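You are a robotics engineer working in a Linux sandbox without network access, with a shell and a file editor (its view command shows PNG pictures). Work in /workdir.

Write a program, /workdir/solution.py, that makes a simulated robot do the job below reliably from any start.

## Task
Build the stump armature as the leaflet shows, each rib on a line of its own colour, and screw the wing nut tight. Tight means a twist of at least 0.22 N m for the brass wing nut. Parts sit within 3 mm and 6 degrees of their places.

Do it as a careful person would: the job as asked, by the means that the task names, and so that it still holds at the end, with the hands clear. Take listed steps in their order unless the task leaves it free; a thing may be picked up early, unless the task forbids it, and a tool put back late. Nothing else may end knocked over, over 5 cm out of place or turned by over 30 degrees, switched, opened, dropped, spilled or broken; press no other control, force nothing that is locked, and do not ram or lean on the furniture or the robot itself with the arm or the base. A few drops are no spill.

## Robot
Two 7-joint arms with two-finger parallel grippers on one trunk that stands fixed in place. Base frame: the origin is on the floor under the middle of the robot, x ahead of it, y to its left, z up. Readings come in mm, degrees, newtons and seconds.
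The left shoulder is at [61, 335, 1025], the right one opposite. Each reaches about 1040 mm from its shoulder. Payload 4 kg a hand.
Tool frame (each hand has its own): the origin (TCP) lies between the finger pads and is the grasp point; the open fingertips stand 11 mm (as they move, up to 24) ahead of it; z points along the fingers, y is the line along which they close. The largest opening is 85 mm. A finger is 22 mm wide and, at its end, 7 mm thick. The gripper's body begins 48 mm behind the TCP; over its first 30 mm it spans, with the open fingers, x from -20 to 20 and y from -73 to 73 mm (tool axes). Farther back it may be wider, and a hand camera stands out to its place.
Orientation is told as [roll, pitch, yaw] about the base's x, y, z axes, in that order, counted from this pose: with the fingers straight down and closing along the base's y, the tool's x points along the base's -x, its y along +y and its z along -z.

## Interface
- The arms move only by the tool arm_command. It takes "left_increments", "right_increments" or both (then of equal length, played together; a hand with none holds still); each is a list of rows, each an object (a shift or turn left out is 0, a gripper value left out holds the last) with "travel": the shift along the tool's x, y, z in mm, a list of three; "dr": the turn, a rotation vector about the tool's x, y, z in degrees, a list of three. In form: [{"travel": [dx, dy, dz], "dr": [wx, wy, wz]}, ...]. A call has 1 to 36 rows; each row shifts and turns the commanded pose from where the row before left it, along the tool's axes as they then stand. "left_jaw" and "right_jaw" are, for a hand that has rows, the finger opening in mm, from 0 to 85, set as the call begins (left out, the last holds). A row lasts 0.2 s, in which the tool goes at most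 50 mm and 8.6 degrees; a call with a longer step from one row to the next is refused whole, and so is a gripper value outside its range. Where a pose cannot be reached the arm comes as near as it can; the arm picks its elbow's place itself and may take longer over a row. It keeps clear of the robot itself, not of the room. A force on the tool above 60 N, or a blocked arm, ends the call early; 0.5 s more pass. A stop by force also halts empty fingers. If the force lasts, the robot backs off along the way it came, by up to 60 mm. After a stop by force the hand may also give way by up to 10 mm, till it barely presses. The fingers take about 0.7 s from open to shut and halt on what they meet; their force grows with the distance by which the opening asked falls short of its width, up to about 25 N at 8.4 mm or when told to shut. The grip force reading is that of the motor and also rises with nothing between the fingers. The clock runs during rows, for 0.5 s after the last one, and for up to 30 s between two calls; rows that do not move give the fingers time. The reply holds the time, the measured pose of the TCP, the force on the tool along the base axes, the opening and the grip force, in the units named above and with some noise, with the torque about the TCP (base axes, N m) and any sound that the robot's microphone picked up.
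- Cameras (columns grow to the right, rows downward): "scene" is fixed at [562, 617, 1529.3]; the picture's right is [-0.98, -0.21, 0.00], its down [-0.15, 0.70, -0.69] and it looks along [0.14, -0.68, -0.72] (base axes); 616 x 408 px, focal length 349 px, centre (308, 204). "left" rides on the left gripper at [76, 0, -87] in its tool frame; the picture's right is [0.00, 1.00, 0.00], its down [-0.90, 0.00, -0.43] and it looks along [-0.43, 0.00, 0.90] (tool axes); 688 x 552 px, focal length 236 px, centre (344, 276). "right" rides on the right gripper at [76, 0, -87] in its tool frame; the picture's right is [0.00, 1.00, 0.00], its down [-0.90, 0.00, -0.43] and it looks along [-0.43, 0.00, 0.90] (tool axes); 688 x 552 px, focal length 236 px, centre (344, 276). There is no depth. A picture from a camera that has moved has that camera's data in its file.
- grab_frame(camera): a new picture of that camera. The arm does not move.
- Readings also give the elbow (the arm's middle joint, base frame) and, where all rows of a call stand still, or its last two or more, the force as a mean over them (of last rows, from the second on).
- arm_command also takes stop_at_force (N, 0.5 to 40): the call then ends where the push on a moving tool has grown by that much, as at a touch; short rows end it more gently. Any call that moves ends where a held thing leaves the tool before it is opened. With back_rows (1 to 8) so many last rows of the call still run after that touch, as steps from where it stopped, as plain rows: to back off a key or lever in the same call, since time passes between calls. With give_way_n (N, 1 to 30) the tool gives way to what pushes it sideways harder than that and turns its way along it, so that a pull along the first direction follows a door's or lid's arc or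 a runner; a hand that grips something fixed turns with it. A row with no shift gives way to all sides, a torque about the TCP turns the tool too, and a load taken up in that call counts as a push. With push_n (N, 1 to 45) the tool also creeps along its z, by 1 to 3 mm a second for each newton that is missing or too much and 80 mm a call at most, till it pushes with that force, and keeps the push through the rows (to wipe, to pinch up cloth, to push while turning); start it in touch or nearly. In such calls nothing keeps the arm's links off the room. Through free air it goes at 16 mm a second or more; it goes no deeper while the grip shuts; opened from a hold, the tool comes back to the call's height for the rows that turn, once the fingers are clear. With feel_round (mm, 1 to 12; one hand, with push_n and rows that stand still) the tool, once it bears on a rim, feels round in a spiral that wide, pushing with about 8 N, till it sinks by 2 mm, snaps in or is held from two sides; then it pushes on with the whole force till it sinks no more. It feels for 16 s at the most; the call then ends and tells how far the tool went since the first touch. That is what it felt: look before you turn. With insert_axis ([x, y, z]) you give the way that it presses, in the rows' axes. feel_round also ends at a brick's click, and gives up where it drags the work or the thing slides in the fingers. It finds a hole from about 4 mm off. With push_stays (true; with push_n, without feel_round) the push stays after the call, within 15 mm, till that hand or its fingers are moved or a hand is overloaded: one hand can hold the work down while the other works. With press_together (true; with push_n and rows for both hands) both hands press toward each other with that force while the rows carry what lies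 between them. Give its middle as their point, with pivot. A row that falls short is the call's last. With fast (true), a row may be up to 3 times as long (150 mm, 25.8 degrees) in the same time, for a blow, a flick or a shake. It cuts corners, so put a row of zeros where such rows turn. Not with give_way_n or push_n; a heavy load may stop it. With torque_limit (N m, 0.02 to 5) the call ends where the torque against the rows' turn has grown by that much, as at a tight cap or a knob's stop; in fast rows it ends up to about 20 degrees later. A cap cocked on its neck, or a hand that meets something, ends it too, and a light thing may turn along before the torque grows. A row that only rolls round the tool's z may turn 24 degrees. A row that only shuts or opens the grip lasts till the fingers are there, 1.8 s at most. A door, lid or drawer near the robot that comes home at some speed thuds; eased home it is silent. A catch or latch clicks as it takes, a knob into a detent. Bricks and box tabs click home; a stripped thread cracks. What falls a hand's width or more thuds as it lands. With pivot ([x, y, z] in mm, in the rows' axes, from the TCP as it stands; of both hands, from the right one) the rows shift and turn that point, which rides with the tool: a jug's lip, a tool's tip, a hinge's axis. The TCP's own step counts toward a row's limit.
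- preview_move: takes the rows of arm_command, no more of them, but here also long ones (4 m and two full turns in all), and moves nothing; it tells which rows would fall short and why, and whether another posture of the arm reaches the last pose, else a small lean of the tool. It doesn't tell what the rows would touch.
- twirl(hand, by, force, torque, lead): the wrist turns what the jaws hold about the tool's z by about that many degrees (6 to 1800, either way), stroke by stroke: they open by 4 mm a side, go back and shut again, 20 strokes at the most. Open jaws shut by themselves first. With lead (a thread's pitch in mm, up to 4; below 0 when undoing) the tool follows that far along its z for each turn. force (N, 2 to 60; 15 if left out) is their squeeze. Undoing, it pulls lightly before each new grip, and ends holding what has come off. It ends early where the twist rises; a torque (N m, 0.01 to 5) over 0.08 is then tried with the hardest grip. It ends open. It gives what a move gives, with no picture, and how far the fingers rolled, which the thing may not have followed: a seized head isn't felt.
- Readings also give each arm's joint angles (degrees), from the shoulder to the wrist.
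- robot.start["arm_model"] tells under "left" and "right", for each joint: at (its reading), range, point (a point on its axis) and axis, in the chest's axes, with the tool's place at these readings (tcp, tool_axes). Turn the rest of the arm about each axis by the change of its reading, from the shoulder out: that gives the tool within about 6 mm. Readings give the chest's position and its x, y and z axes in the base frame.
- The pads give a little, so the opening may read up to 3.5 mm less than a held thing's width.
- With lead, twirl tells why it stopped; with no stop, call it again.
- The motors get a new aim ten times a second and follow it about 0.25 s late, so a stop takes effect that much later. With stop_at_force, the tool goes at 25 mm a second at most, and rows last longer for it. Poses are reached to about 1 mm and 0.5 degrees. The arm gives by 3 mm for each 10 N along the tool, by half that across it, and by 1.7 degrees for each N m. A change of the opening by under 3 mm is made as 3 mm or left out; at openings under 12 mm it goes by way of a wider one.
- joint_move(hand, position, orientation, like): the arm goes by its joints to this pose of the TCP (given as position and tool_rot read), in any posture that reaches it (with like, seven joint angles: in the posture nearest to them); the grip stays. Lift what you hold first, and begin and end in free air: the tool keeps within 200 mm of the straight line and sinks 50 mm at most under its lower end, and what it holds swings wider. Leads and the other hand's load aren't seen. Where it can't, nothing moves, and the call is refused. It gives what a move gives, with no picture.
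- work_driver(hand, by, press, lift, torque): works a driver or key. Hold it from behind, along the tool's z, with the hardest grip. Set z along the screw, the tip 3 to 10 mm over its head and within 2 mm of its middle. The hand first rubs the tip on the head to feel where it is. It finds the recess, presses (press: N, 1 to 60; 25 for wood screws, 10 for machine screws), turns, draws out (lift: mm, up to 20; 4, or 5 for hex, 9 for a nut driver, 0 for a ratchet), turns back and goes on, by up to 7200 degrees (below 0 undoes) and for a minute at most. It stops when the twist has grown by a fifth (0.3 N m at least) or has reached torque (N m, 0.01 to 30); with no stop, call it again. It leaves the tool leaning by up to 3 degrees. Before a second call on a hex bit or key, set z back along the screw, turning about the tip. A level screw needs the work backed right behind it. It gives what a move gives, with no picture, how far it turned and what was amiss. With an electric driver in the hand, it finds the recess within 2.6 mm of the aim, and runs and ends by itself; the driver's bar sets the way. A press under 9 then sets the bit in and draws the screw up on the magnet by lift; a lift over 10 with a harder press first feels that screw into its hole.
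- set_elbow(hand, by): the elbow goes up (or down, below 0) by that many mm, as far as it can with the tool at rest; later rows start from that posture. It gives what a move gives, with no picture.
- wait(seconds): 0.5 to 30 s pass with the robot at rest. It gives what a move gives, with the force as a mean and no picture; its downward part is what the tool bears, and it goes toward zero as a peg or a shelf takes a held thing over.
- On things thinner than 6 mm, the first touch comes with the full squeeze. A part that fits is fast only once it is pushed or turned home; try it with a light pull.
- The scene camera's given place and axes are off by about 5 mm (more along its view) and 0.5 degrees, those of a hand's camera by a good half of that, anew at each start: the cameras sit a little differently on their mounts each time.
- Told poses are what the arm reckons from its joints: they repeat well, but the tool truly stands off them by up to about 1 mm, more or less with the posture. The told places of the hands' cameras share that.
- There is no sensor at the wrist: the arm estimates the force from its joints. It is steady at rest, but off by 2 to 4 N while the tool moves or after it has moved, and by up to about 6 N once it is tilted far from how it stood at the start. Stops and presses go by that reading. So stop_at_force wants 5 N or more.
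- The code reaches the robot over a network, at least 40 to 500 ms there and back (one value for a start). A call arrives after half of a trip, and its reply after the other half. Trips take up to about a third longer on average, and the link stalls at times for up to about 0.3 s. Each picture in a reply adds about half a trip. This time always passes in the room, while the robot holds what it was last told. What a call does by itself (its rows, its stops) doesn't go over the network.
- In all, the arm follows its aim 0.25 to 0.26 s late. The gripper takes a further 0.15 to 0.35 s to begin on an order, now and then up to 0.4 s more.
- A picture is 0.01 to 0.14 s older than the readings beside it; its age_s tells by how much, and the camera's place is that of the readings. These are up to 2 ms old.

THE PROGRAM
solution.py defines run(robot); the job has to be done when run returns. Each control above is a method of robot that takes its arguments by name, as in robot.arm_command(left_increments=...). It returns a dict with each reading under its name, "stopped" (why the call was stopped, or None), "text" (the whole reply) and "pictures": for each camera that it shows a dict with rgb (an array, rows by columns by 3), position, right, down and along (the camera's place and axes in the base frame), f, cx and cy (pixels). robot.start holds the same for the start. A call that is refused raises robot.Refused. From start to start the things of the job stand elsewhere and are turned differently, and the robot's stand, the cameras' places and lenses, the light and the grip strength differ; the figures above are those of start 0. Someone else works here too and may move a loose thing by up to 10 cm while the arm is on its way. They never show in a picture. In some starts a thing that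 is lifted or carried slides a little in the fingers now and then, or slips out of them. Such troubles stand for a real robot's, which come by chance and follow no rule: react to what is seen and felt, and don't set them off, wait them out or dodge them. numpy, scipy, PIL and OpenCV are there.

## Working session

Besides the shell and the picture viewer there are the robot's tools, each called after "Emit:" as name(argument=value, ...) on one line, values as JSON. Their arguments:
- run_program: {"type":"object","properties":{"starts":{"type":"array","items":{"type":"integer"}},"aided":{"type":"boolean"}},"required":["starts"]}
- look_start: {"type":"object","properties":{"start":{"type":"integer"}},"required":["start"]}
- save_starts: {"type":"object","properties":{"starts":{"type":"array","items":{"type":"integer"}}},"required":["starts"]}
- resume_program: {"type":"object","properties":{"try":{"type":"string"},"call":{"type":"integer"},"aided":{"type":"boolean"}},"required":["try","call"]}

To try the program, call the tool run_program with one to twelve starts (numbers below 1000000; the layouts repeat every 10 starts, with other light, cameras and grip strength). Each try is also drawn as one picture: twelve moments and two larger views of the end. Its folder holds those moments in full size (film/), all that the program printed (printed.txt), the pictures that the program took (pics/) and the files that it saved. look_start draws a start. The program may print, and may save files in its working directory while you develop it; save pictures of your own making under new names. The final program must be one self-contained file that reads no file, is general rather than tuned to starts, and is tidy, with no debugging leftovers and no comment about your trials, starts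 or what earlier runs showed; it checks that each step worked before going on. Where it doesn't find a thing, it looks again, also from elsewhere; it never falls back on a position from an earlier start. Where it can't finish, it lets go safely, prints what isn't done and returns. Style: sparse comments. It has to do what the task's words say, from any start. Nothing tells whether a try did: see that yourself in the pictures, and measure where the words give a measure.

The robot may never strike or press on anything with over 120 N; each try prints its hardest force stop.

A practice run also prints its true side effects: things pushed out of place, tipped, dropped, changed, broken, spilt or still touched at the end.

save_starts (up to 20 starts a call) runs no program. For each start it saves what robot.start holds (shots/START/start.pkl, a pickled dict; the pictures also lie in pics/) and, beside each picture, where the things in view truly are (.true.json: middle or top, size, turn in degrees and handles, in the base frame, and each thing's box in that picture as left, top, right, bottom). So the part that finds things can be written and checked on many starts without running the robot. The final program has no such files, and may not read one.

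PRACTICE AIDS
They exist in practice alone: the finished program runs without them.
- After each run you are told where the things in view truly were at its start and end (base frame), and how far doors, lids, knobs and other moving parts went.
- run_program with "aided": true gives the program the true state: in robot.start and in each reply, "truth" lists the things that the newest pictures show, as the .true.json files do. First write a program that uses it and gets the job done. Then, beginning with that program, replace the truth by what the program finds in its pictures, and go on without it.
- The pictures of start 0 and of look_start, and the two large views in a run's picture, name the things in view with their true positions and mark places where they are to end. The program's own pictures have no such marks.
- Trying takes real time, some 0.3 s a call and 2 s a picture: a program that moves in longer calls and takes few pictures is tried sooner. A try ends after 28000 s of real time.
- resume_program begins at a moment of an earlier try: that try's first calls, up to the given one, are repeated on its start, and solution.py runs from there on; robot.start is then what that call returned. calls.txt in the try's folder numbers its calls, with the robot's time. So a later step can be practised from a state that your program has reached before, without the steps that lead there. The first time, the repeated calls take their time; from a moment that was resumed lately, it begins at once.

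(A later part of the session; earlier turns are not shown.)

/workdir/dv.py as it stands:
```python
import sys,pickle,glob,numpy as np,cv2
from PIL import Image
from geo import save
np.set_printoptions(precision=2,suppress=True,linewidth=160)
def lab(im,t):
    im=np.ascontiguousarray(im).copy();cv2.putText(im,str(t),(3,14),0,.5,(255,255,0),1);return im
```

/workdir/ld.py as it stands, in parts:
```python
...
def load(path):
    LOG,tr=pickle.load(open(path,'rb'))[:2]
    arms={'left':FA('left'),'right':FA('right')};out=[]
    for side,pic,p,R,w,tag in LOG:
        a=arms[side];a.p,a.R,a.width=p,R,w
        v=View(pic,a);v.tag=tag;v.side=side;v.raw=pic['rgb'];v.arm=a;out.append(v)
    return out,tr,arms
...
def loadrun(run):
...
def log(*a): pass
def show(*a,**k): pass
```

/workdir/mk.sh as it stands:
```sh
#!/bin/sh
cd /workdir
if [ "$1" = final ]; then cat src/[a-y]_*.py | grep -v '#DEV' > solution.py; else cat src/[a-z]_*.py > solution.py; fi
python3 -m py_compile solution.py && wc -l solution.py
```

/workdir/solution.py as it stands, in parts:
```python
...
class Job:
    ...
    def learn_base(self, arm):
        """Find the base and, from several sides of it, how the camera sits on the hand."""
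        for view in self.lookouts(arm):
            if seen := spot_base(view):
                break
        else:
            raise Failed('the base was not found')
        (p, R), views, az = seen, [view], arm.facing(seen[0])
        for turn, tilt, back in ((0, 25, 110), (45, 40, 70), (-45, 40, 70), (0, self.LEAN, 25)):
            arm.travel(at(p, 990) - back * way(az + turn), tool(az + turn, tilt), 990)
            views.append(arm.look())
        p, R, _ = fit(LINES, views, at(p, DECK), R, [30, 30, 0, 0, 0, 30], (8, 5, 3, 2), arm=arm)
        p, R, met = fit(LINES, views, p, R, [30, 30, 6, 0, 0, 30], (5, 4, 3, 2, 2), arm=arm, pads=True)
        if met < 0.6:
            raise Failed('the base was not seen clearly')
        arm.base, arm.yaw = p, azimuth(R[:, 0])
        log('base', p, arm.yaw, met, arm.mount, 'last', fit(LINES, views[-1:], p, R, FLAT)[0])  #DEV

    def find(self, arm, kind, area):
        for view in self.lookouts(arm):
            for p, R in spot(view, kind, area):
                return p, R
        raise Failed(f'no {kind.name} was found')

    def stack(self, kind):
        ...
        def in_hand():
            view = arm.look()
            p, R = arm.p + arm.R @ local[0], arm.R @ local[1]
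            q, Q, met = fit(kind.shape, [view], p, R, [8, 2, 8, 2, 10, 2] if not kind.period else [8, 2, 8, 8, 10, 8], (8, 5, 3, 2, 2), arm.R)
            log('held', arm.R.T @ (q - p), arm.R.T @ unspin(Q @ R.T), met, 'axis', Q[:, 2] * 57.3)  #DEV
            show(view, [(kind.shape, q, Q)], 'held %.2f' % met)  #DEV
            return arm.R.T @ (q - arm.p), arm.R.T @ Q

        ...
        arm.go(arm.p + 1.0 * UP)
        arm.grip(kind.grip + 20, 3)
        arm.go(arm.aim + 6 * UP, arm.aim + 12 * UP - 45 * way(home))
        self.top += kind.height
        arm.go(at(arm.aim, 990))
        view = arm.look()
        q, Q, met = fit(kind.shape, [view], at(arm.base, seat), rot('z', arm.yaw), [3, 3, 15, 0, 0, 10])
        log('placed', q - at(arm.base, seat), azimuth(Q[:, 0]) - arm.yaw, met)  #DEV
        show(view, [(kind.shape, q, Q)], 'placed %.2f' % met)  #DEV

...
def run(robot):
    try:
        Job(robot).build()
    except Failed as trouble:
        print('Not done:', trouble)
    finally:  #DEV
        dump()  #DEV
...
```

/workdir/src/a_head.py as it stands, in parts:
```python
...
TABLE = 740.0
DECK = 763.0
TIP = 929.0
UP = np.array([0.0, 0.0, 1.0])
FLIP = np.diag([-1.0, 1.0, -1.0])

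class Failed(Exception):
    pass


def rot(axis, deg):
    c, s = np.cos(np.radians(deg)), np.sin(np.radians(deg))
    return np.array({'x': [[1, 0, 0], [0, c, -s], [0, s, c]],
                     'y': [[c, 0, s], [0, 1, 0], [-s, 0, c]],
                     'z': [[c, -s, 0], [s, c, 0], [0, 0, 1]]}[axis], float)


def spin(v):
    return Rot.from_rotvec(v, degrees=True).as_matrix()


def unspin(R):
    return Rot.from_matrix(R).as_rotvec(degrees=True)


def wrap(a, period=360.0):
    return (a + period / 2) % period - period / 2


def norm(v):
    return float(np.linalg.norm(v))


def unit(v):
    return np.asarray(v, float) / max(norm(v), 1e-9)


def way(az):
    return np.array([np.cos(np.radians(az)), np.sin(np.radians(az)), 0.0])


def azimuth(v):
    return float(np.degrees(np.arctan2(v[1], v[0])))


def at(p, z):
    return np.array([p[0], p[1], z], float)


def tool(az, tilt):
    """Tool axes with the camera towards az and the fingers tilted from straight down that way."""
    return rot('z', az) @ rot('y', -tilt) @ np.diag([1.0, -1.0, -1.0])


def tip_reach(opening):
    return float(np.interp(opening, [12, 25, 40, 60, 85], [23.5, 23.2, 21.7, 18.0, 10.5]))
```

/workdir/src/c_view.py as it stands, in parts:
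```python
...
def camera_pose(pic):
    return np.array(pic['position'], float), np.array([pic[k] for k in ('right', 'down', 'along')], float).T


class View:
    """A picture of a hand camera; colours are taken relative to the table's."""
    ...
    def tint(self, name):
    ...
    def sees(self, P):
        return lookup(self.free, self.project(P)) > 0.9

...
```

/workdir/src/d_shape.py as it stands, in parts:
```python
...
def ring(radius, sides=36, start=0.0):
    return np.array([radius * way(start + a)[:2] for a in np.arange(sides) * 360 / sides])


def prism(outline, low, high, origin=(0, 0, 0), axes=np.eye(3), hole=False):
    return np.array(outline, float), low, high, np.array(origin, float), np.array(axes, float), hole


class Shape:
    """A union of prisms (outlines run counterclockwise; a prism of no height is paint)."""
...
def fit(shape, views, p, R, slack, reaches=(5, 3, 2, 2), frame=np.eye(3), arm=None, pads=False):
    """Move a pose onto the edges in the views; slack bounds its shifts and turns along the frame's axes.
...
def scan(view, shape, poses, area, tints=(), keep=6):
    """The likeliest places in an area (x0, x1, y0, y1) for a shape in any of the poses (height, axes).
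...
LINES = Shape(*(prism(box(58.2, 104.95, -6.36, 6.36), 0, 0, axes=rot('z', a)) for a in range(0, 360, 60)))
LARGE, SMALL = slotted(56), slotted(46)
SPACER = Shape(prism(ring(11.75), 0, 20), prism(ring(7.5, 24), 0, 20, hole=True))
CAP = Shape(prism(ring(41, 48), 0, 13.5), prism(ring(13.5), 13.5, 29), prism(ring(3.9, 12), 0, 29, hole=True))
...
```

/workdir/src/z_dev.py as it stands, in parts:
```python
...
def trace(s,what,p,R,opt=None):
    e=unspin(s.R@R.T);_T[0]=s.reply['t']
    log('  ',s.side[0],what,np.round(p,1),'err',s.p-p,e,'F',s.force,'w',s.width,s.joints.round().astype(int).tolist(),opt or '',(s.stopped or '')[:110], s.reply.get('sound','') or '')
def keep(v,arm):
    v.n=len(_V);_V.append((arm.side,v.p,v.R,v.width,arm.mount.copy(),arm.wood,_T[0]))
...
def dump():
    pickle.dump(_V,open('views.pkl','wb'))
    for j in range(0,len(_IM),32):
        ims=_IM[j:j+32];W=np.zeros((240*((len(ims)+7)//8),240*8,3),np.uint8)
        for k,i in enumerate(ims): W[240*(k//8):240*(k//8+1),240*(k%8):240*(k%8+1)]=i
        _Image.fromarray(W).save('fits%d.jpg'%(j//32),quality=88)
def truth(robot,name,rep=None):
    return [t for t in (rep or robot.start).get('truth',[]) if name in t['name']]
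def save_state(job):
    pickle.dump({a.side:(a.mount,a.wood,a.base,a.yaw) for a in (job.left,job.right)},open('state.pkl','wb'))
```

View /workdir/v/a.png

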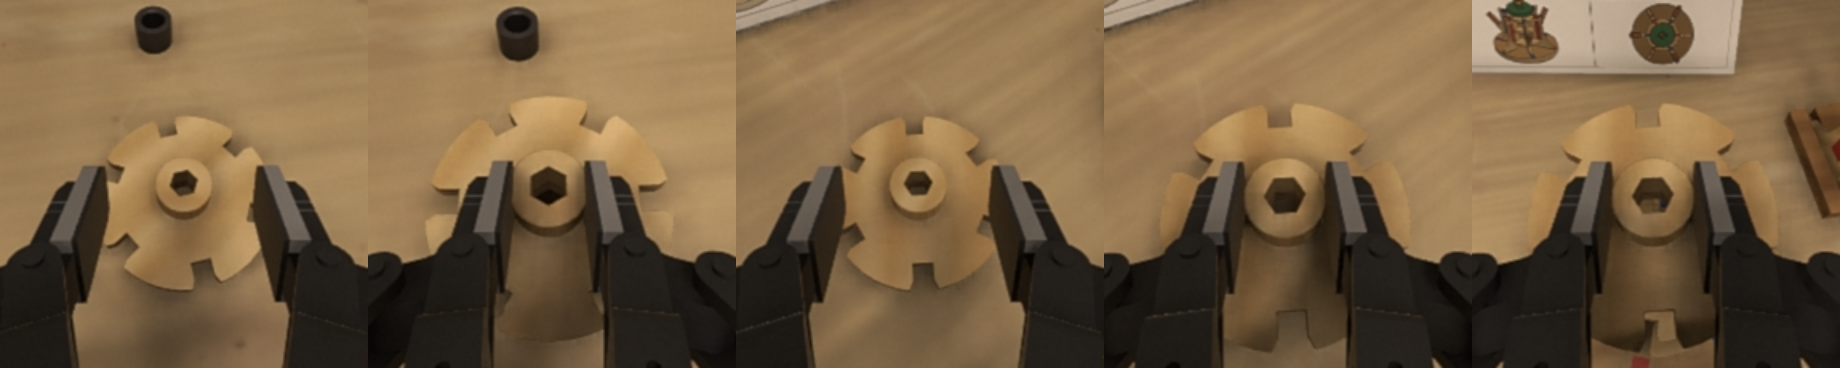

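```bash
cd /workdir; grep "spot spacer" runs/008_start3/log.txt | awk '$(NF-1)>0.3' | cut -c1-80
cat > src/b_arm.py <<'EOF'
# ---------------------------------------------------------------- arms

class Arm:
    LIMITS = np.array([175, 126, 175, 145, 175, 117, 175.0])
    UPPER, FORE, HAND = 420.8, 314.3, 309.5

    def __init__(self, robot, side):
        self.robot, self.side = robot, side
        self.sign = 1 if side == 'left' else -1
        self.shoulder = np.array([60.0, 331.0 * self.sign, 1025.0])
        self.mount, self.wood = np.zeros(6), None
        self.base, self.yaw = None, None
        self.held = None
        self.read(robot.start)
        self.aim, self.aim_R = self.p, self.R
        C, M = camera_pose(robot.start['pictures'][side])
        self.camera = self.R.T @ (C - self.p), self.R.T @ M

    def read(self, reply):
        s = self.side
        self.reply = reply
        self.p = np.array(reply[s + '_position'], float)
        self.R = Rot.from_euler('xyz', reply[s + '_tool_rot'], degrees=True).as_matrix() @ FLIP
        self.force = np.array(reply[s + '_wrist_force'], float)
        self.width = reply[s + '_gripper_width']
        self.joints = np.array(reply[s + '_joint angles'], float)
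        self.stopped = reply['stopped']

    def check_hold(self):
        if self.held and self.width < 3:
            thing, self.held = self.held, None
            raise Again(f'the {thing.kind.name} slipped out')

    def facing(self, p):
        return azimuth(np.asarray(p) - self.shoulder)

    def postures(self, p, R):
        """Elbow-up joint angles for a pose, each with a cost that grows near the limits of the arm."""
        wrist = p - self.HAND * R[:, 2]
        a, b, d = self.UPPER, self.FORE, norm(wrist - self.shoulder)
        if not 250 < d < 728:
            return []
        n = (wrist - self.shoulder) / d
        up = unit(UP - n * n[2])
        along = (a * a - b * b + d * d) / (2 * d)
        found = []
        for swivel in range(-60, 61, 15):
            out = up * np.cos(np.radians(swivel)) + np.cross(n, up) * np.sin(np.radians(swivel))
            u = (n * along + np.sqrt(a * a - along ** 2) * out) / a
            q1, q2 = azimuth(u), np.degrees(np.arccos(u[2]))
            A = rot('z', q1) @ rot('y', q2)
            g = A.T @ (n * d - u * a) / b
            q3, q4 = azimuth(g), np.degrees(np.arccos(g[2]))
            M = (A @ rot('z', q3) @ rot('y', q4)).T @ R @ np.diag([-1.0, -1.0, 1.0])
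            q5, q6, q7 = azimuth(M[:, 2]), np.degrees(np.arccos(M[2, 2])), azimuth([-M[2, 0], M[2, 1]])
            for w in ((q5, q6, q7), (wrap(q5 + 180), -q6, wrap(q7 + 180))):
                q = np.array([-q1, q2, q3, q4, *w]) * [self.sign, 1, self.sign, 1, self.sign, 1, self.sign]
                cramp = np.sum(np.maximum(0, 20 - self.LIMITS + abs(q)) ** 2) / 60 + max(0, d - 700) ** 2 / 150
                found.append((abs(swivel) / 30 + abs(q[4]) / 90 + cramp, q))
        return found

    def strain(self, p, R):
        return min((cost for cost, _ in self.postures(p, R)), default=1e3)

    def jump(self, p, R):
        rpy = Rot.from_matrix(R @ FLIP).as_euler('xyz', degrees=True)
        for _, like in sorted(self.postures(p, R), key=lambda c: c[0] + abs(c[1] - self.joints).sum() / 500)[:4]:
            try:
                self.read(self.robot.joint_move(hand=self.side, position=p.tolist(), orientation=rpy.tolist(),
                                                like=like.tolist()))
            except self.robot.Refused:
                log('REFUSED', p, self.joints, like)  #DEV
                continue
            self.aim, self.aim_R = (self.p, self.R) if self.stopped else (p, R)
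            trace(self, 'jump', p, R)  #DEV
            self.check_hold()
            return not self.stopped
        return self.go((p, R))

    def between(self, p0, R0, p1, R1, step, turn):
        """Poses along a straight line; the wrist turns the way that keeps its last joint in range."""
        az0, az1 = (azimuth(R[:, 0] + np.cross(UP, R[:, 1])) for R in (R0, R1))
        f0, f1 = self.facing(p0), self.facing(p1)
        rel0 = wrap(az0 - f0)
        if abs(rel0) > 140 and rel0 * self.sign * self.joints[6] > 0 and p0 is self.aim:
            rel0 -= 360 * np.sign(rel0)
        d_az = f1 + wrap(az1 - f1) - f0 - rel0
        if abs(wrap(d_az)) < 25:
            d_az = wrap(d_az)
        rest0 = rot('z', -az0) @ R0
        lean = unspin(rot('z', -az1) @ R1 @ rest0.T)
        n = int(max(1, np.ceil(norm(p1 - p0) / step), np.ceil((abs(d_az) + norm(lean)) / turn)))
        return [(p0 + (p1 - p0) * k, rot('z', az0 + d_az * k) @ spin(lean * k) @ rest0)
                for k in np.arange(1, n + 1) / n]

    def play(self, poses, jaw=None, **options):
        for i in range(0, len(poses), 36):
            rows = []
            for p, R in poses[i:i + 36]:
                rows.append({'travel': (self.aim_R.T @ (p - self.aim)).tolist(),
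                             'dr': unspin(self.aim_R.T @ R).tolist()})
                self.aim, self.aim_R = p, R
            call = {self.side + '_increments': rows, **options}
            if jaw is not None and i == 0:
                call[self.side + '_jaw'] = float(jaw)
            self.read(self.robot.arm_command(**call))
            if self.stopped or options.keys() & {'push_n', 'give_way_n'}:
                self.aim, self.aim_R = self.p, self.R
                break
        trace(self, 'play', *poses[-1], options)  #DEV
        self.check_hold()
        return not self.stopped

    def go(self, *stops, jaw=None, step=40.0, turn=8.0, **options):
        """Move through stops, each a position or a (position, axes) pair; False if something stopped the arm."""
        poses, p0, R0 = [], self.aim, self.aim_R
        for stop in stops:
            p1, R1 = stop if isinstance(stop, tuple) else (stop, R0)
            p1 = np.array(p1, float)
            poses += self.between(p0, R0, p1, R1, step, turn)
            p0, R0 = p1, R1
        done = self.play(poses, jaw, **options)
        if done and not options and norm(self.p - self.aim) < 12:
            trust = 0.5 if norm(self.p - self.aim) < 1.5 else 0.85
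            self.aim = self.aim + trust * (self.p - self.aim)
            self.aim_R = spin(trust * unspin(self.R @ self.aim_R.T)) @ self.aim_R
        return done

    def travel(self, p, R, over=980.0, jaw=None):
        """Up to the height over, across by the joints, and down."""
        if norm(at(p - self.aim, 0)) > 60 or norm(unspin(R @ self.aim_R.T)) > 25:
            if self.aim[2] < over - 12:
                self.go(at(self.aim, over))
            self.jump(at(p, max(p[2], over)), R)
        if norm(self.p - p) > 2 or jaw is not None or norm(unspin(R @ self.R.T)) > 1:
            self.go((p, R), jaw=jaw)

    def settle(self, p, R, within=0.6):
        for _ in range(3):
            if norm(self.p - p) < within and norm(unspin(self.R @ R.T)) < 0.6:
                break
            self.go((p, R))

    def grip(self, opening):
        if opening:
            self.held = None
        self.play([(self.aim, self.aim_R)], opening)

    def look(self):
        pic = self.robot.grab_frame(camera=self.side)['pictures'][self.side]
        C, M = camera_pose(pic)
        self.R = spin(unspin(M @ self.camera[1].T))
        self.p = C - self.R @ self.camera[0]
        view = View(pic, self)
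        keep(view, self)  #DEV
        return view


def clearance(p, R, opening, points):
    """The least distance of the hand at a pose from the points."""
    tip, y = tip_reach(opening), opening / 2
    boxes = np.array([(-11, 11, y, y + 7, tip - 9, tip), (-11, 11, y, y + 11, tip - 36, tip - 9),
                      (-20, 20, y - 6, y + 13, -80, tip - 37), (-14, 14, y, y + 33, -80, tip - 43),
                      (-38, 38, 0, 45, -130, -72), (-52, 86, 0, 20, -126, -82), (-46, 46, 0, 46, -330, -126)])
    q = (points - p) @ R
    q[:, 1] = abs(q[:, 1])
    outside = np.maximum(0, np.maximum(boxes[:, None, ::2] - q, q - boxes[:, None, 1::2]))
    return float(np.sqrt((outside ** 2).sum(2).min(initial=1e4)))


EOF
python3 - <<'EOF'
s=open('src/a_head.py').read()
s=s.replace("""class Failed(Exception):
    pass
""","""class Failed(Exception):
    \"\"\"The job cannot be finished.\"\"\"


class Again(Exception):
    \"\"\"A step went wrong and has to be tried anew.\"\"\"
""")
open('src/a_head.py','w').write(s)
s=open('src/d_shape.py').read()
s=s.replace("SPACER = Shape(prism(ring(11.75), 0, 20), prism(ring(7.5, 24), 0, 20, hole=True))","SPACER = Shape(prism(ring(12), 0, 20), prism(ring(7.65, 24), 0, 20, hole=True))")
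open('src/d_shape.py','w').write(s)
EOF
cat > src/e_find.py <<'EOF'
# ---------------------------------------------------------------- finding things

class Kind:
    """period: the turn after which it looks the same; span: its width in the grip; floor: what the fingers stay above."""

    def __init__(self, name, shape, tint, period=None, span=0.0, floor=0.0):
        self.name, self.shape, self.tint, self.period = name, shape, tint, period
        self.span, self.floor, self.height = span, floor, shape.points[:, 2].max()


class Thing:
    def __init__(self, kind, p, R):
        self.kind, self.p, self.R = kind, p, R

    @property
    def yaw(self):
        return azimuth(self.R[:, 0])

    @property
    def middle(self):
        return self.p + self.R @ self.kind.shape.middle

    @property
    def cloud(self):
        return self.p + np.concatenate([self.kind.shape.points, self.kind.shape.body]) @ self.R.T


def around(p, reach):
    return p[0] - reach, p[0] + reach, p[1] - reach, p[1] + reach


def refine(views, kind, p, R, slack, frame=np.eye(3), reaches=(4, 3, 2, 2)):
    """The best fit near a pose; a slotted disc is tried at every turn."""
    turns = range(-30, 30, 10) if kind.period == 60 else [0]
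    return max((fit(kind.shape, views, p, R @ rot('z', a), slack, reaches, frame) for a in turns), key=lambda f: f[2])


def spot(view, kind, area, z=TABLE + 1):
    """The things of a kind that stand in an area, the surest first."""
    poses = [(z, rot('z', a)) for a in range(0, kind.period or 1, 10)]
    found = []
    for score, p, R in scan(view, kind.shape, poses, area, [(view.tint(kind.tint), kind.shape.body)]):
        if score > 0.25:
            p, R, met = refine([view], kind, p, R, [15, 15, 0, 0, 0, 15 if kind.period else 0])
            log('spot', kind.name, p, azimuth(R[:, 0]), score, met)  #DEV
            if score + met > 1.05:
                found.append((score + met, Thing(kind, p, R)))
    return [thing for _, thing in sorted(found, key=lambda f: -f[0])]


def spot_base(view):
    marks = [np.array([r * way(a) for a in range(first, 360, 120) for r in (66, 76, 86, 96)]) for first in (0, 60)]
    tints = [(view.tint(name), P) for name, P in zip(('red', 'blue'), marks)]
    for _, p, R in scan(view, LINES, [(DECK, rot('z', a)) for a in range(0, 120, 5)], (560, 840, -280, 70), tints, 1):
        p, R, met = fit(LINES, [view], p, R, [30, 30, 8, 0, 0, 30], (6, 4, 3, 2))
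        if met > 0.6:
            return p, R


SPACERS = Kind('spacer', SPACER, 'grey', span=24)
LARGE_DISC = Kind('large disc', LARGE, 'pale', 60, span=27, floor=8.5)
SMALL_DISC = Kind('small disc', SMALL, 'pale', 60, span=27, floor=8.5)
CROWN = Kind('cap', CAP, 'green', span=27, floor=13.5)


EOF
cat > src/j_job.py <<'EOF'
# ---------------------------------------------------------------- the job

class Job:
    LEAN = 55
    LOOKOUTS = {'left': [(620, 220, 10), (780, 240, 35), (620, 40, 25)],
                'right': [(560, -340, 10), (680, -420, 25), (620, -150, 25)]}
    AREAS = {'left': (505, 1000, -20, 470), 'right': (505, 900, -620, -200)}
    KINDS = {'left': (SPACERS, LARGE_DISC, SMALL_DISC, CROWN), 'right': ()}

    def __init__(self, robot):
        self.robot = robot
        self.left, self.right = Arm(robot, 'left'), Arm(robot, 'right')
        self.loose, self.built = [], []

    def park(self, arm):
        arm.travel(np.array([500.0, 380 * arm.sign, 1060]), tool(0, 10))

    def lookouts(self, arm):
        for x, y, tilt in self.LOOKOUTS[arm.side]:
            arm.travel(np.array([x, y, 1000.0]), tool(0, tilt), jaw=85 if arm.width < 60 else None)
            yield arm.look()

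    def learn_base(self, arm):
        """Find the base and, from several sides of it, how the camera sits on the hand."""
        for view in self.lookouts(arm):
            if seen := spot_base(view):
                break
        else:
            raise Failed('the base was not found')
        (p, R), views, az = seen, [view], arm.facing(seen[0])
        for turn, tilt, back in ((-40 * arm.sign, 35, 70), (0, 25, 110), (40 * arm.sign, 45, 60)):
            arm.travel(at(p, 990) - back * way(az + turn), tool(az + turn, tilt))
            views.append(arm.look())
        p, R, _ = fit(LINES, views, at(p, DECK), R, [30, 30, 0, 0, 0, 30], (8, 5, 3, 2), arm=arm)
        p, R, met = fit(LINES, views, p, R, [30, 30, 6, 0, 0, 30], (5, 4, 3, 2, 2), arm=arm, pads=True)
        if met < 0.6:
            raise Failed('the base was not seen clearly')
        arm.base, arm.yaw = p, azimuth(R[:, 0])
        log('base', p, arm.yaw, met, arm.mount)  #DEV
        self.note(arm, view)

    def note(self, arm, view):
        """Bring the list of loose things up to date with a view."""
        self.loose = [t for t in self.loose if t.kind not in self.KINDS[arm.side] or not view.sees(t.cloud).all()]
        for kind in self.KINDS[arm.side]:
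            for thing in spot(view, kind, self.AREAS[arm.side]):
                self.loose = [t for t in self.loose if norm(t.middle - thing.middle) > 15] + [thing]

    def find(self, arm, kind):
        views = self.lookouts(arm)
        while not (things := [t for t in self.loose if t.kind is kind]):
            if not (view := next(views, None)):
                raise Failed(f'no {kind.name} was found')
            self.note(arm, view)
        return things

    def cost(self, arm, p, R, opening, but=None):
        """How awkward a pose of the hand is, for the arm and for the things round it."""
        clouds = [t.cloud for t in self.loose + self.built if t is not but and norm(t.middle - p) < 350]
        gap = clearance(p, R, opening, np.concatenate(clouds + [arm.base + FIXED]))
        return arm.strain(p, R) + max(0, 12 - gap) ** 2 / 16 + 100 * (gap < 1)

    def hub_grasps(self, arm, thing):
        kind = thing.kind
        for az in np.arange(30, 390, 60) + thing.yaw if kind.period else np.arange(0, 360, 10):
            if abs(wrap(az - arm.facing(thing.p))) < 95:
                yield thing.p + (kind.floor + 24) * UP - 12 * way(az), tool(az, self.LEAN)

    def fetch(self, arm, kind, grasps):
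        """Take a thing of a kind with the easiest of its grasps and lift it a little."""
        opening = kind.span + 13
        choices = [(self.cost(arm, p, R, opening, t) + abs(wrap(azimuth(R[:, 0]) - arm.facing(p))) / 60, t, p, R)
                   for t in self.find(arm, kind) for p, R in grasps(arm, t)]
        cost, thing, p, R = min(choices, key=lambda c: c[0])
        log('fetch', kind.name, thing.p, azimuth(R[:, 0]), cost)  #DEV
        arm.travel(p + 50 * UP - 20 * unit(at(R[:, 0], 0)), R, max(900, arm.aim[2] - 60), jaw=50)
        view = arm.look()
        self.loose.remove(thing)
        seen = spot(view, kind, around(thing.p, 10))
        if not seen:
            self.loose = [t for t in self.loose if t.kind is not kind]
            raise Again(f'the {kind.name} has been moved')
        thing = seen[0]
        show(view, [(kind.shape, thing.p, thing.R)], 'pre')  #DEV
        p, R = min(grasps(arm, thing), key=lambda g: norm(unspin(g[1] @ R.T)))
        arm.go((p + 28 * UP, R), jaw=opening)
        if not arm.go(p, stop_at_force=8):
            arm.go(arm.aim + 60 * UP)
            raise Again(f'the fingers met something at the {kind.name}')
        arm.grip(0)
        if abs(arm.width - kind.span) > 4:
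            arm.grip(opening)
            arm.go(arm.aim + 60 * UP)
            raise Again(f'the {kind.name} was not gripped')
        arm.held = Thing(kind, arm.R.T @ (thing.p - arm.p) * [1, 0, 1], arm.R.T @ thing.R)
        arm.go(p + 30 * UP)

    def in_hand(self, arm):
        """See how the held thing sits in the fingers now."""
        view, held = arm.look(), arm.held
        p, R = arm.p + arm.R @ held.p, arm.R @ held.R
        slack = [8, 2, 8, 8, 10, 8] if held.kind.period else [8, 2, 8, 2, 10, 2]
        q, Q, met = refine([view], held.kind, p, R, slack, arm.R, (8, 5, 3, 2, 2))
        log('held', arm.R.T @ (q - p), arm.R.T @ unspin(Q @ R.T), met, 'axis', Q[:, 2] * 57.3)  #DEV
        show(view, [(held.kind.shape, q, Q)], 'held %.2f' % met)  #DEV
        held.p, held.R = arm.R.T @ (q - arm.p), arm.R.T @ Q

    def stack(self, kind, level):
        arm = self.left
        self.fetch(arm, kind, self.hub_grasps)
        self.in_hand(arm)
        held, az = arm.held, arm.facing(arm.base)

        def axes():
            T = tool(az, self.LEAN)
            return rot('z', wrap(arm.yaw - azimuth(T @ held.R[:, 0]), 60) if kind.period else 0) @ T

        T = axes()
        over = at(arm.base, TIP + 22) - T @ held.p
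        arm.travel(over, T, over[2])
        self.in_hand(arm)
        az = azimuth(T[:, 0])
        T = axes()
        seat = arm.base + level * UP
        arm.settle(at(seat, TIP + 5) - T @ held.p, T)
        arm.go(seat - 6 * UP - T @ held.p, stop_at_force=9)
        log('seat', arm.p + arm.R @ held.p - seat)  #DEV
        arm.go(arm.aim + 3 * UP) if not arm.stopped else None
        arm.grip(kind.span + 20)
        arm.go(arm.aim + 6 * UP, arm.aim + 14 * UP - 45 * way(az), at(arm.aim - 45 * way(az), 980))
        view = arm.look()
        q, Q, met = fit(kind.shape, [view], seat, rot('z', arm.yaw), [3, 3, 15, 0, 0, 10])
        log('placed', q - seat, azimuth(Q[:, 0]) - arm.yaw, met)  #DEV
        show(view, [(kind.shape, q, Q)], 'placed %.2f' % met)  #DEV
        self.built.append(Thing(kind, seat, Q))

    def attempt(self, step, *args):
        for _ in range(5):
            try:
                return step(*args)
            except Again as trouble:
                log('AGAIN', trouble)  #DEV
                print('Again:', trouble)
        raise Failed('a step kept failing')

    def prepare(self):
        for arm in (self.left, self.right):
            if arm.p[2] < 1040:
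                arm.go(at(arm.p, 1060))
        self.park(self.left)
        self.learn_base(self.right)
        self.park(self.right)
        self.learn_base(self.left)
        save_state(self)  #DEV

    def build(self):
        self.prepare()
        if truth(self.robot, 'base')[0]['centre'][:2] == EXPLORE: return explore(self)  #DEV
        for level, disc in ((0, LARGE_DISC), (44, SMALL_DISC), (88, SMALL_DISC)):
            self.attempt(self.stack, SPACERS, level)
            self.attempt(self.stack, disc, level + 20)
        self.park(self.left)


FIXED = np.array([r * way(a) + z * UP for r, z in ((108, 0), (90, 0), (70, 0)) for a in range(0, 360, 4)]
                 + [z * UP for z in range(0, 167, 5)])


def run(robot):
    try:
        Job(robot).build()
    except Failed as trouble:
        print('Not done:', trouble)
    finally:  #DEV
        dump()  #DEV
EOF
python3 - <<'EOF'
import json
t=json.load(open('/workdir/shots/1/pics/000_scene.true.json'))['things']
print([(x['name'][:12],x['centre'],x['yaw']) for x in t])
EOF
cat > src/y_explore.py <<'EOF'
def explore(job):
    L,A=job.left,job.right
    def eye(): L.travel(np.array([480,30,985.]),tool(-90,85),1000)
    job.fetch(L,CROWN,job.hub_grasps);job.in_hand(L);back=L.aim,L.aim_R
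    L.travel(np.array([480,60,1060.]),tool(-90,55),1000);L.go((np.array([480,60,1080.]),tool(-90,125)))
    A.travel(np.array([480,-20,1000.]),tool(90,85),1050);A.look()
    A.go([480,-40,1000]);L.go((np.array([480,60,1080.]),tool(-90,100)));A.look()
    A.go([480,-150,1040]);job.park(A)
    L.go((np.array([480,60,1060.]),tool(-90,55)));L.travel(*back,950);L.go(L.aim-31*UP,stop_at_force=6);L.grip(85)
    eye()
    A.travel(np.array([700,-410,1000.]),tool(0,25),1000);A.look()
    for name,u in (('red',39),('blue',36)):
        t=max(truth(job.robot,name),key=lambda t:t['centre'][1]);az=t['yaw']
        p=at(t['centre'],746+108)+(37-u)*way(az);T=tool(az,15)
        A.travel(p+45*UP,T,960,jaw=40);A.look()
        A.go(p+20*UP,jaw=26);A.go(p,stop_at_force=8);A.grip(0);A.look();A.go(p+45*UP);A.look();A.go(p+140*UP-15*way(az))
        A.go((np.array([480,-50,1120.]),tool(0,15)));L.look();A.look()
        if A.width<3: continue
        A.go((p+140*UP-15*way(az),T),p+60*UP);A.go(p-3*UP,stop_at_force=6);A.grip(26);A.go(A.aim+110*UP)
    t=truth(job.robot,'stub')[0];p=at(t['centre'],741+45+3)
    A.travel(p+60*UP,tool(0,0),960,jaw=40);A.look();A.go(p,stop_at_force=8);A.grip(0);A.go(at(p,1000))
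    A.go((np.array([480,-60,1080.]),tool(90,80)));L.look();A.go((np.array([480,-60,1090.]),tool(90,10)));L.look()
    A.go((at(p,1000),tool(0,0)),p+10*UP);A.go(p-3*UP,stop_at_force=6);A.grip(60);A.go(A.aim+60*UP)
    A.travel(np.array([560,-400,900.]),tool(0,15),900);v=A.look()
    H=scan(v,SPACER,[(741,np.eye(3))],(510,700,-520,-300),[(np.clip((-v.cool-.25-np.maximum(v.warm-.05,0))/.1,0,1),SPACER.body*[.5,.5,.5])],1)
    c=H[0][1]
    for az,t in ((0,20),(60,60),(-50,60),(0,60)):
        A.travel(at(c,830)-(40 if t<30 else 70)*way(az),tool(az,t),900);A.look()
    A.travel(at(c,830),tool(0,0),900,jaw=60);A.go(at(c,768),stop_at_force=8);A.grip(0);A.look();A.go(at(c,1000))
    A.go((np.array([480,-60,1080.]),tool(90,80)));L.look();A.go((np.array([480,-60,1090.]),tool(90,10)));L.look()


EOF
sed -i "s/^def explore(job):/EXPLORE=$(python3 -c "import json;print(json.load(open('/workdir/shots/1/pics/000_scene.true.json'))['things'][0]['centre'][:2])")\ndef explore(job):/" src/y_explore.py; head -2 src/y_explore.py; ./mk.sh
```

```text
86 spot spacer [723.1, 247.2, 741.0] 0.0 0.72 0.94
86 spot spacer [727.4, 204.3, 741.0] 0.0 0.69 0.97
86 spot spacer [768.8, 345.6, 741.0] 0.0 0.6 0.97
96 spot spacer [728.6, 203.9, 741.0] 0.0 0.76 0.99
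190 spot spacer [718.0, 261.4, 741.0] 0.0 0.64 0.92
190 spot spacer [768.9, 345.8, 741.0] 0.0 0.63 0.97
199 spot spacer [770.0, 345.7, 741.0] 0.0 0.78 0.96
[('armature bas', [655.0, -108.0, 834.0], -84.0), ('large slotte', [626.0, 96.0, 752.0], -92.0), ('spacer tube', [674.0, 215.0, 750.0], -106.0), ('small slotte', [578.0, 253.0, 752.0], -71.0), ('spacer tube', [731.0, 220.0, 750.0], -98.0), ('small slotte', [770.0, 108.0, 752.0], -69.0), ('spacer tube', [618.0, 358.0, 750.0], -96.0), ('red root rib', [769.0, -291.0, 811.0], -4.0), ('blue branch ', [756.0, -429.0, 811.0], -4.0), ('red root rib', [765.0, -337.0, 811.0], -4.0), ('blue branch ', [752.0, -474.0, 811.0], -4.0), ('red root rib', [762.0, -383.0, 811.0], -4.0), ('blue branch ', [749.0, -520.0, 811.0], -4.0), ('branch stub', [582.0, -258.0, 762.0], -97.0), ('branch stub', [632.0, -302.0, 762.0], -120.0), ('branch stub', [662.0, -403.0, 762.0], -64.0)]
EXPLORE=[655.0, -108.0]
def explore(job):
841 solution.py
```

Emit:
run_program(starts=[1,0,3,6,8], aided=true)

```text
start 1: the program crashed; ended at 69 s after 22 calls; force stops 0; side effects: none; picture: runs/009_start1/film.png
truly, at the start (base frame, mm): armature base middle [655.0, -108.0, 834.0], turned -84.0 degrees; large slotted disc middle [626.0, 96.0, 752.0], turned -92.0 degrees; spacer tube middle [674.0, 215.0, 750.0], turned -106.0 degrees; small slotted disc middle [578.0, 253.0, 752.0], turned -71.0 degrees; spacer tube middle [731.0, 220.0, 750.0], turned -98.0 degrees; small slotted disc middle [770.0, 108.0, 752.0], turned -69.0 degrees; spacer tube middle [618.0, 358.0, 750.0], turned -96.0 degrees; red root rib middle [769.0, -291.0, 811.0], turned -4.0 degrees; blue branch rib middle [756.0, -429.0, 811.0], turned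 -4.0 degrees; red root rib middle [765.0, -337.0, 811.0], turned -4.0 degrees; blue branch rib middle [752.0, -474.0, 811.0], turned -4.0 degrees; red root rib middle [762.0, -383.0, 811.0], turned -4.0 degrees; blue branch rib middle [749.0, -520.0, 811.0], turned -4.0 degrees; branch stub middle [582.0, -258.0, 762.0], turned -97.0 degrees; branch stub middle [632.0, -302.0, 762.0], turned -120.0 degrees; branch stub middle [662.0, -403.0, 762.0], turned -64.0 degrees
truly, at the end (base frame, mm): armature base middle [655.0, -108.0, 834.0], turned -84.0 degrees; large slotted disc middle [626.0, 96.0, 752.0], turned -92.0 degrees; spacer tube middle [674.0, 215.0, 750.0], turned -106.0 degrees; small slotted disc middle [578.0, 253.0, 752.0], turned -71.0 degrees; spacer tube middle [731.0, 220.0, 750.0], turned -98.0 degrees; small slotted disc middle [770.0, 108.0, 752.0], turned -69.0 degrees; spacer tube middle [618.0, 358.0, 750.0], turned -96.0 degrees; red root rib middle [769.0, -291.0, 811.0], turned -4.0 degrees; blue branch rib middle [756.0, -429.0, 811.0], turned -4.0 degrees; red root rib middle [765.0, -337.0, 811.0], turned -4.0 degrees; blue branch rib middle [752.0, -474.0, 811.0], turned -4.0 degrees; red root rib middle [762.0, -383.0, 811.0], turned -4.0 degrees; blue branch rib middle [749.0, -520.0, 811.0], turned -4.0 degrees; branch stub middle [582.0, -258.0, 762.0], turned -97.0 degrees; branch stub middle [632.0, -302.0, 762.0], turned -120.0 degrees; branch stub middle [662.0, -403.0, 762.0], turned -64.0 degrees
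Traceback (most recent call last):
  File "solution.py", line 773, in run
    Job(robot).build()
    ~~~~~~~~~~~~~~~~^^
  File "solution.py", line 760, in build
    if truth(self.robot, 'base')[0]['centre'][:2] == EXPLORE: return explore(self)  #DEV
                                                                     ~~~~~~~^^^^^^
  File "solution.py", line 782, in explore
    job.fetch(L,CROWN,job.hub_grasps);job.in_hand(L);back=L.aim,L.aim_R
    ~~~~~~~~~^^^^^^^^^^^^^^^^^^^^^^^^
  File "solution.py", line 684, in fetch
    raise Again(f'the {kind.name} has been moved')
<run_path>.Again: the cap has been moved

start 0: the program ran to its end; ended at 285 s after 134 calls; force stops 0; side effects: none; picture: runs/009_start0/film.png
truly, at the start (base frame, mm): armature base middle [673.0, -114.0, 834.0], turned -81.0 degrees; large slotted disc middle [610.0, 103.0, 752.0], turned -88.0 degrees; spacer tube middle [706.0, 210.0, 750.0], turned -76.0 degrees; small slotted disc middle [607.0, 262.0, 752.0], turned -55.0 degrees; spacer tube middle [719.0, 265.0, 750.0], turned -106.0 degrees; small slotted disc middle [780.0, 89.0, 752.0], turned -32.0 degrees; spacer tube middle [667.0, 358.0, 750.0], turned -82.0 degrees; red root rib middle [754.0, -302.0, 811.0], turned -1.0 degrees; blue branch rib middle [749.0, -440.0, 811.0], turned -1.0 degrees; red root rib middle [753.0, -348.0, 811.0], turned -1.0 degrees; blue branch rib middle [749.0, -486.0, 811.0], turned -1.0 degrees; red root rib middle [753.0, -394.0, 811.0], turned -1.0 degrees; blue branch rib middle [748.0, -532.0, 811.0], turned -1.0 degrees; branch stub middle [601.0, -273.0, 762.0], turned -105.0 degrees; branch stub middle [608.0, -363.0, 762.0], turned -89.0 degrees; branch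 stub middle [608.0, -412.0, 762.0], turned -96.0 degrees
truly, at the end (base frame, mm): armature base middle [673.0, -113.0, 834.0], turned -81.0 degrees; large slotted disc middle [673.0, -114.0, 796.0], turned -141.0 degrees; small slotted disc middle [673.0, -113.0, 884.0], turned -81.0 degrees; small slotted disc middle [673.0, -114.0, 840.0], turned -81.0 degrees; red root rib middle [754.0, -302.0, 811.0], turned -1.0 degrees; blue branch rib middle [749.0, -440.0, 811.0], turned -1.0 degrees; red root rib middle [753.0, -348.0, 811.0], turned -1.0 degrees; blue branch rib middle [749.0, -486.0, 811.0], turned -1.0 degrees; red root rib middle [753.0, -394.0, 811.0], turned -1.0 degrees; blue branch rib middle [748.0, -532.0, 811.0], turned -1.0 degrees; branch stub middle [601.0, -273.0, 762.0], turned -105.0 degrees; branch stub middle [608.0, -363.0, 762.0], turned -89.0 degrees; branch stub middle [608.0, -412.0, 762.0], turned -96.0 degrees; crown ring middle [835.0, 236.0, 754.0], turned -95.0 degrees; brass wing nut middle [547.0, -370.0, 751.0], turned -17.0 degrees; rib rack middle [750.0, -417.0, 751.0], turned -91.0 degrees

start 3: the program ran to its end; ended at 304 s after 138 calls; force stops 0; side effects: ar disc1 on the floor; picture: runs/009_start3/film.png
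truly, at the start (base frame, mm): armature base middle [636.0, -103.0, 834.0], turned -98.0 degrees; large slotted disc middle [641.0, 105.0, 752.0], turned -90.0 degrees; spacer tube middle [728.0, 204.0, 750.0], turned -85.0 degrees; small slotted disc middle [625.0, 279.0, 752.0], turned -59.0 degrees; spacer tube middle [724.0, 247.0, 750.0], turned -88.0 degrees; small slotted disc middle [786.0, 104.0, 752.0], turned -52.0 degrees; spacer tube middle [770.0, 346.0, 750.0], turned -70.0 degrees; red root rib middle [744.0, -325.0, 811.0], turned 1.0 degrees; blue branch rib middle [744.0, -463.0, 811.0], turned 1.0 degrees; red root rib middle [745.0, -371.0, 811.0], turned 1.0 degrees; blue branch rib middle [744.0, -509.0, 811.0], turned 1.0 degrees; red root rib middle [746.0, -417.0, 811.0], turned 1.0 degrees; blue branch rib middle [745.0, -555.0, 811.0], turned 1.0 degrees; branch stub middle [632.0, -268.0, 762.0], turned -101.0 degrees; branch stub middle [582.0, -334.0, 762.0], turned -71.0 degrees; branch stub middle [647.0, -394.0, 762.0], turned -124.0 degrees
truly, at the end (base frame, mm): armature base middle [637.0, -115.0, 834.0], turned -102.0 degrees; large slotted disc middle [637.0, -115.0, 796.0], turned -102.0 degrees; spacer tube middle [637.0, -115.0, 818.0], turned -113.0 degrees; small slotted disc middle [522.0, -63.0, 769.0], turned 110.0 degrees; spacer tube middle [633.0, -88.0, 803.0], turned 168.0 degrees; red root rib middle [744.0, -325.0, 811.0], turned 1.0 degrees; blue branch rib middle [744.0, -463.0, 811.0], turned 1.0 degrees; red root rib middle [745.0, -371.0, 811.0], turned 1.0 degrees; blue branch rib middle [744.0, -509.0, 811.0], turned 1.0 degrees; red root rib middle [746.0, -417.0, 811.0], turned 1.0 degrees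; blue branch rib middle [745.0, -555.0, 811.0], turned 1.0 degrees; branch stub middle [632.0, -268.0, 762.0], turned -101.0 degrees; branch stub middle [582.0, -334.0, 762.0], turned -71.0 degrees; branch stub middle [647.0, -394.0, 762.0], turned -124.0 degrees; crown ring middle [816.0, 251.0, 754.0], turned -115.0 degrees; brass wing nut middle [627.0, -466.0, 751.0], turned -18.0 degrees
Again: the spacer slipped out

start 6: the program ran to its end; ended at 264 s after 125 calls; force stops 0; side effects: none; picture: runs/009_start6/film.png
truly, at the start (base frame, mm): armature base middle [636.0, -107.0, 834.0], turned -81.0 degrees; large slotted disc middle [628.0, 97.0, 752.0], turned -94.0 degrees; spacer tube middle [708.0, 202.0, 750.0], turned -122.0 degrees; small slotted disc middle [580.0, 244.0, 752.0], turned -70.0 degrees; spacer tube middle [758.0, 195.0, 750.0], turned -77.0 degrees; small slotted disc middle [768.0, 101.0, 752.0], turned -48.0 degrees; spacer tube middle [707.0, 355.0, 750.0], turned -123.0 degrees; red root rib middle [780.0, -313.0, 811.0], turned -11.0 degrees; blue branch rib middle [751.0, -448.0, 811.0], turned -11.0 degrees; red root rib middle [771.0, -358.0, 811.0], turned -11.0 degrees; blue branch rib middle [743.0, -493.0, 811.0], turned -11.0 degrees; red root rib middle [763.0, -403.0, 811.0], turned -11.0 degrees; blue branch rib middle [734.0, -538.0, 811.0], turned -11.0 degrees; branch stub middle [566.0, -259.0, 762.0], turned -82.0 degrees; branch stub middle [542.0, -318.0, 762.0], turned -79.0 degrees; branch stub middle [606.0, -322.0, 762.0], turned -53.0 degrees
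truly, at the end (base frame, mm): armature base middle [636.0, -107.0, 834.0], turned -81.0 degrees; large slotted disc middle [636.0, -107.0, 796.0], turned -141.0 degrees; small slotted disc middle [636.0, -107.0, 884.0], turned -81.0 degrees; small slotted disc middle [636.0, -107.0, 840.0], turned -81.0 degrees; red root rib middle [780.0, -313.0, 811.0], turned -11.0 degrees; blue branch rib middle [751.0, -448.0, 811.0], turned -11.0 degrees; red root rib middle [771.0, -358.0, 811.0], turned -11.0 degrees; blue branch rib middle [743.0, -493.0, 811.0], turned -11.0 degrees; red root rib middle [763.0, -403.0, 811.0], turned -11.0 degrees; blue branch rib middle [734.0, -538.0, 811.0], turned -11.0 degrees; branch stub middle [566.0, -259.0, 762.0], turned -82.0 degrees; branch stub middle [542.0, -318.0, 762.0], turned -79.0 degrees; branch stub middle [606.0, -322.0, 762.0], turned -53.0 degrees; crown ring middle [942.0, 159.0, 754.0], turned -101.0 degrees; brass wing nut middle [541.0, -414.0, 751.0], turned -48.0 degrees; vent pin middle [651.0, 545.0, 779.0], turned -90.0 degrees

start 8: the program ran to its end; ended at 226 s after 134 calls; force stops 0; side effects: none; picture: runs/009_start8/film.png
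truly, at the start (base frame, mm): armature base middle [692.0, -126.0, 834.0], turned -89.0 degrees; large slotted disc middle [581.0, 66.0, 752.0], turned -103.0 degrees; spacer tube middle [675.0, 250.0, 750.0], turned -96.0 degrees; small slotted disc middle [582.0, 232.0, 752.0], turned -68.0 degrees; spacer tube middle [738.0, 185.0, 750.0], turned -67.0 degrees; small slotted disc middle [759.0, 91.0, 752.0], turned -33.0 degrees; spacer tube middle [676.0, 354.0, 750.0], turned -124.0 degrees; red root rib middle [734.0, -304.0, 811.0], turned 3.0 degrees; blue branch rib middle [738.0, -442.0, 811.0], turned 3.0 degrees; red root rib middle [737.0, -350.0, 811.0], turned 3.0 degrees; blue branch rib middle [740.0, -488.0, 811.0], turned 3.0 degrees; red root rib middle [739.0, -396.0, 811.0], turned 3.0 degrees; blue branch rib middle [743.0, -534.0, 811.0], turned 3.0 degrees; branch stub middle [622.0, -285.0, 762.0], turned -67.0 degrees; branch stub middle [632.0, -352.0, 762.0], turned -70.0 degrees; branch stub middle [546.0, -289.0, 762.0], turned -78.0 degrees
truly, at the end (base frame, mm): armature base middle [709.0, -166.0, 834.0], turned -87.0 degrees; large slotted disc middle [677.0, -88.0, 776.0], turned -149.0 degrees; spacer tube middle [714.0, -103.0, 784.0], turned -102.0 degrees; small slotted disc middle [685.0, -3.0, 772.0], turned -159.0 degrees; spacer tube middle [693.0, -126.0, 783.0], turned -96.0 degrees; small slotted disc middle [695.0, -132.0, 839.0], turned -118.0 degrees; spacer tube middle [709.0, -167.0, 774.0], turned -99.0 degrees; red root rib middle [734.0, -304.0, 811.0], turned 3.0 degrees; blue branch rib middle [738.0, -442.0, 811.0], turned 3.0 degrees; red root rib middle [737.0, -350.0, 811.0], turned 3.0 degrees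; blue branch rib middle [740.0, -488.0, 811.0], turned 3.0 degrees; red root rib middle [739.0, -396.0, 811.0], turned 3.0 degrees; blue branch rib middle [743.0, -534.0, 811.0], turned 3.0 degrees; branch stub middle [622.0, -285.0, 762.0], turned -67.0 degrees; branch stub middle [632.0, -352.0, 762.0], turned -70.0 degrees; branch stub middle [546.0, -289.0, 762.0], turned -78.0 degrees
```

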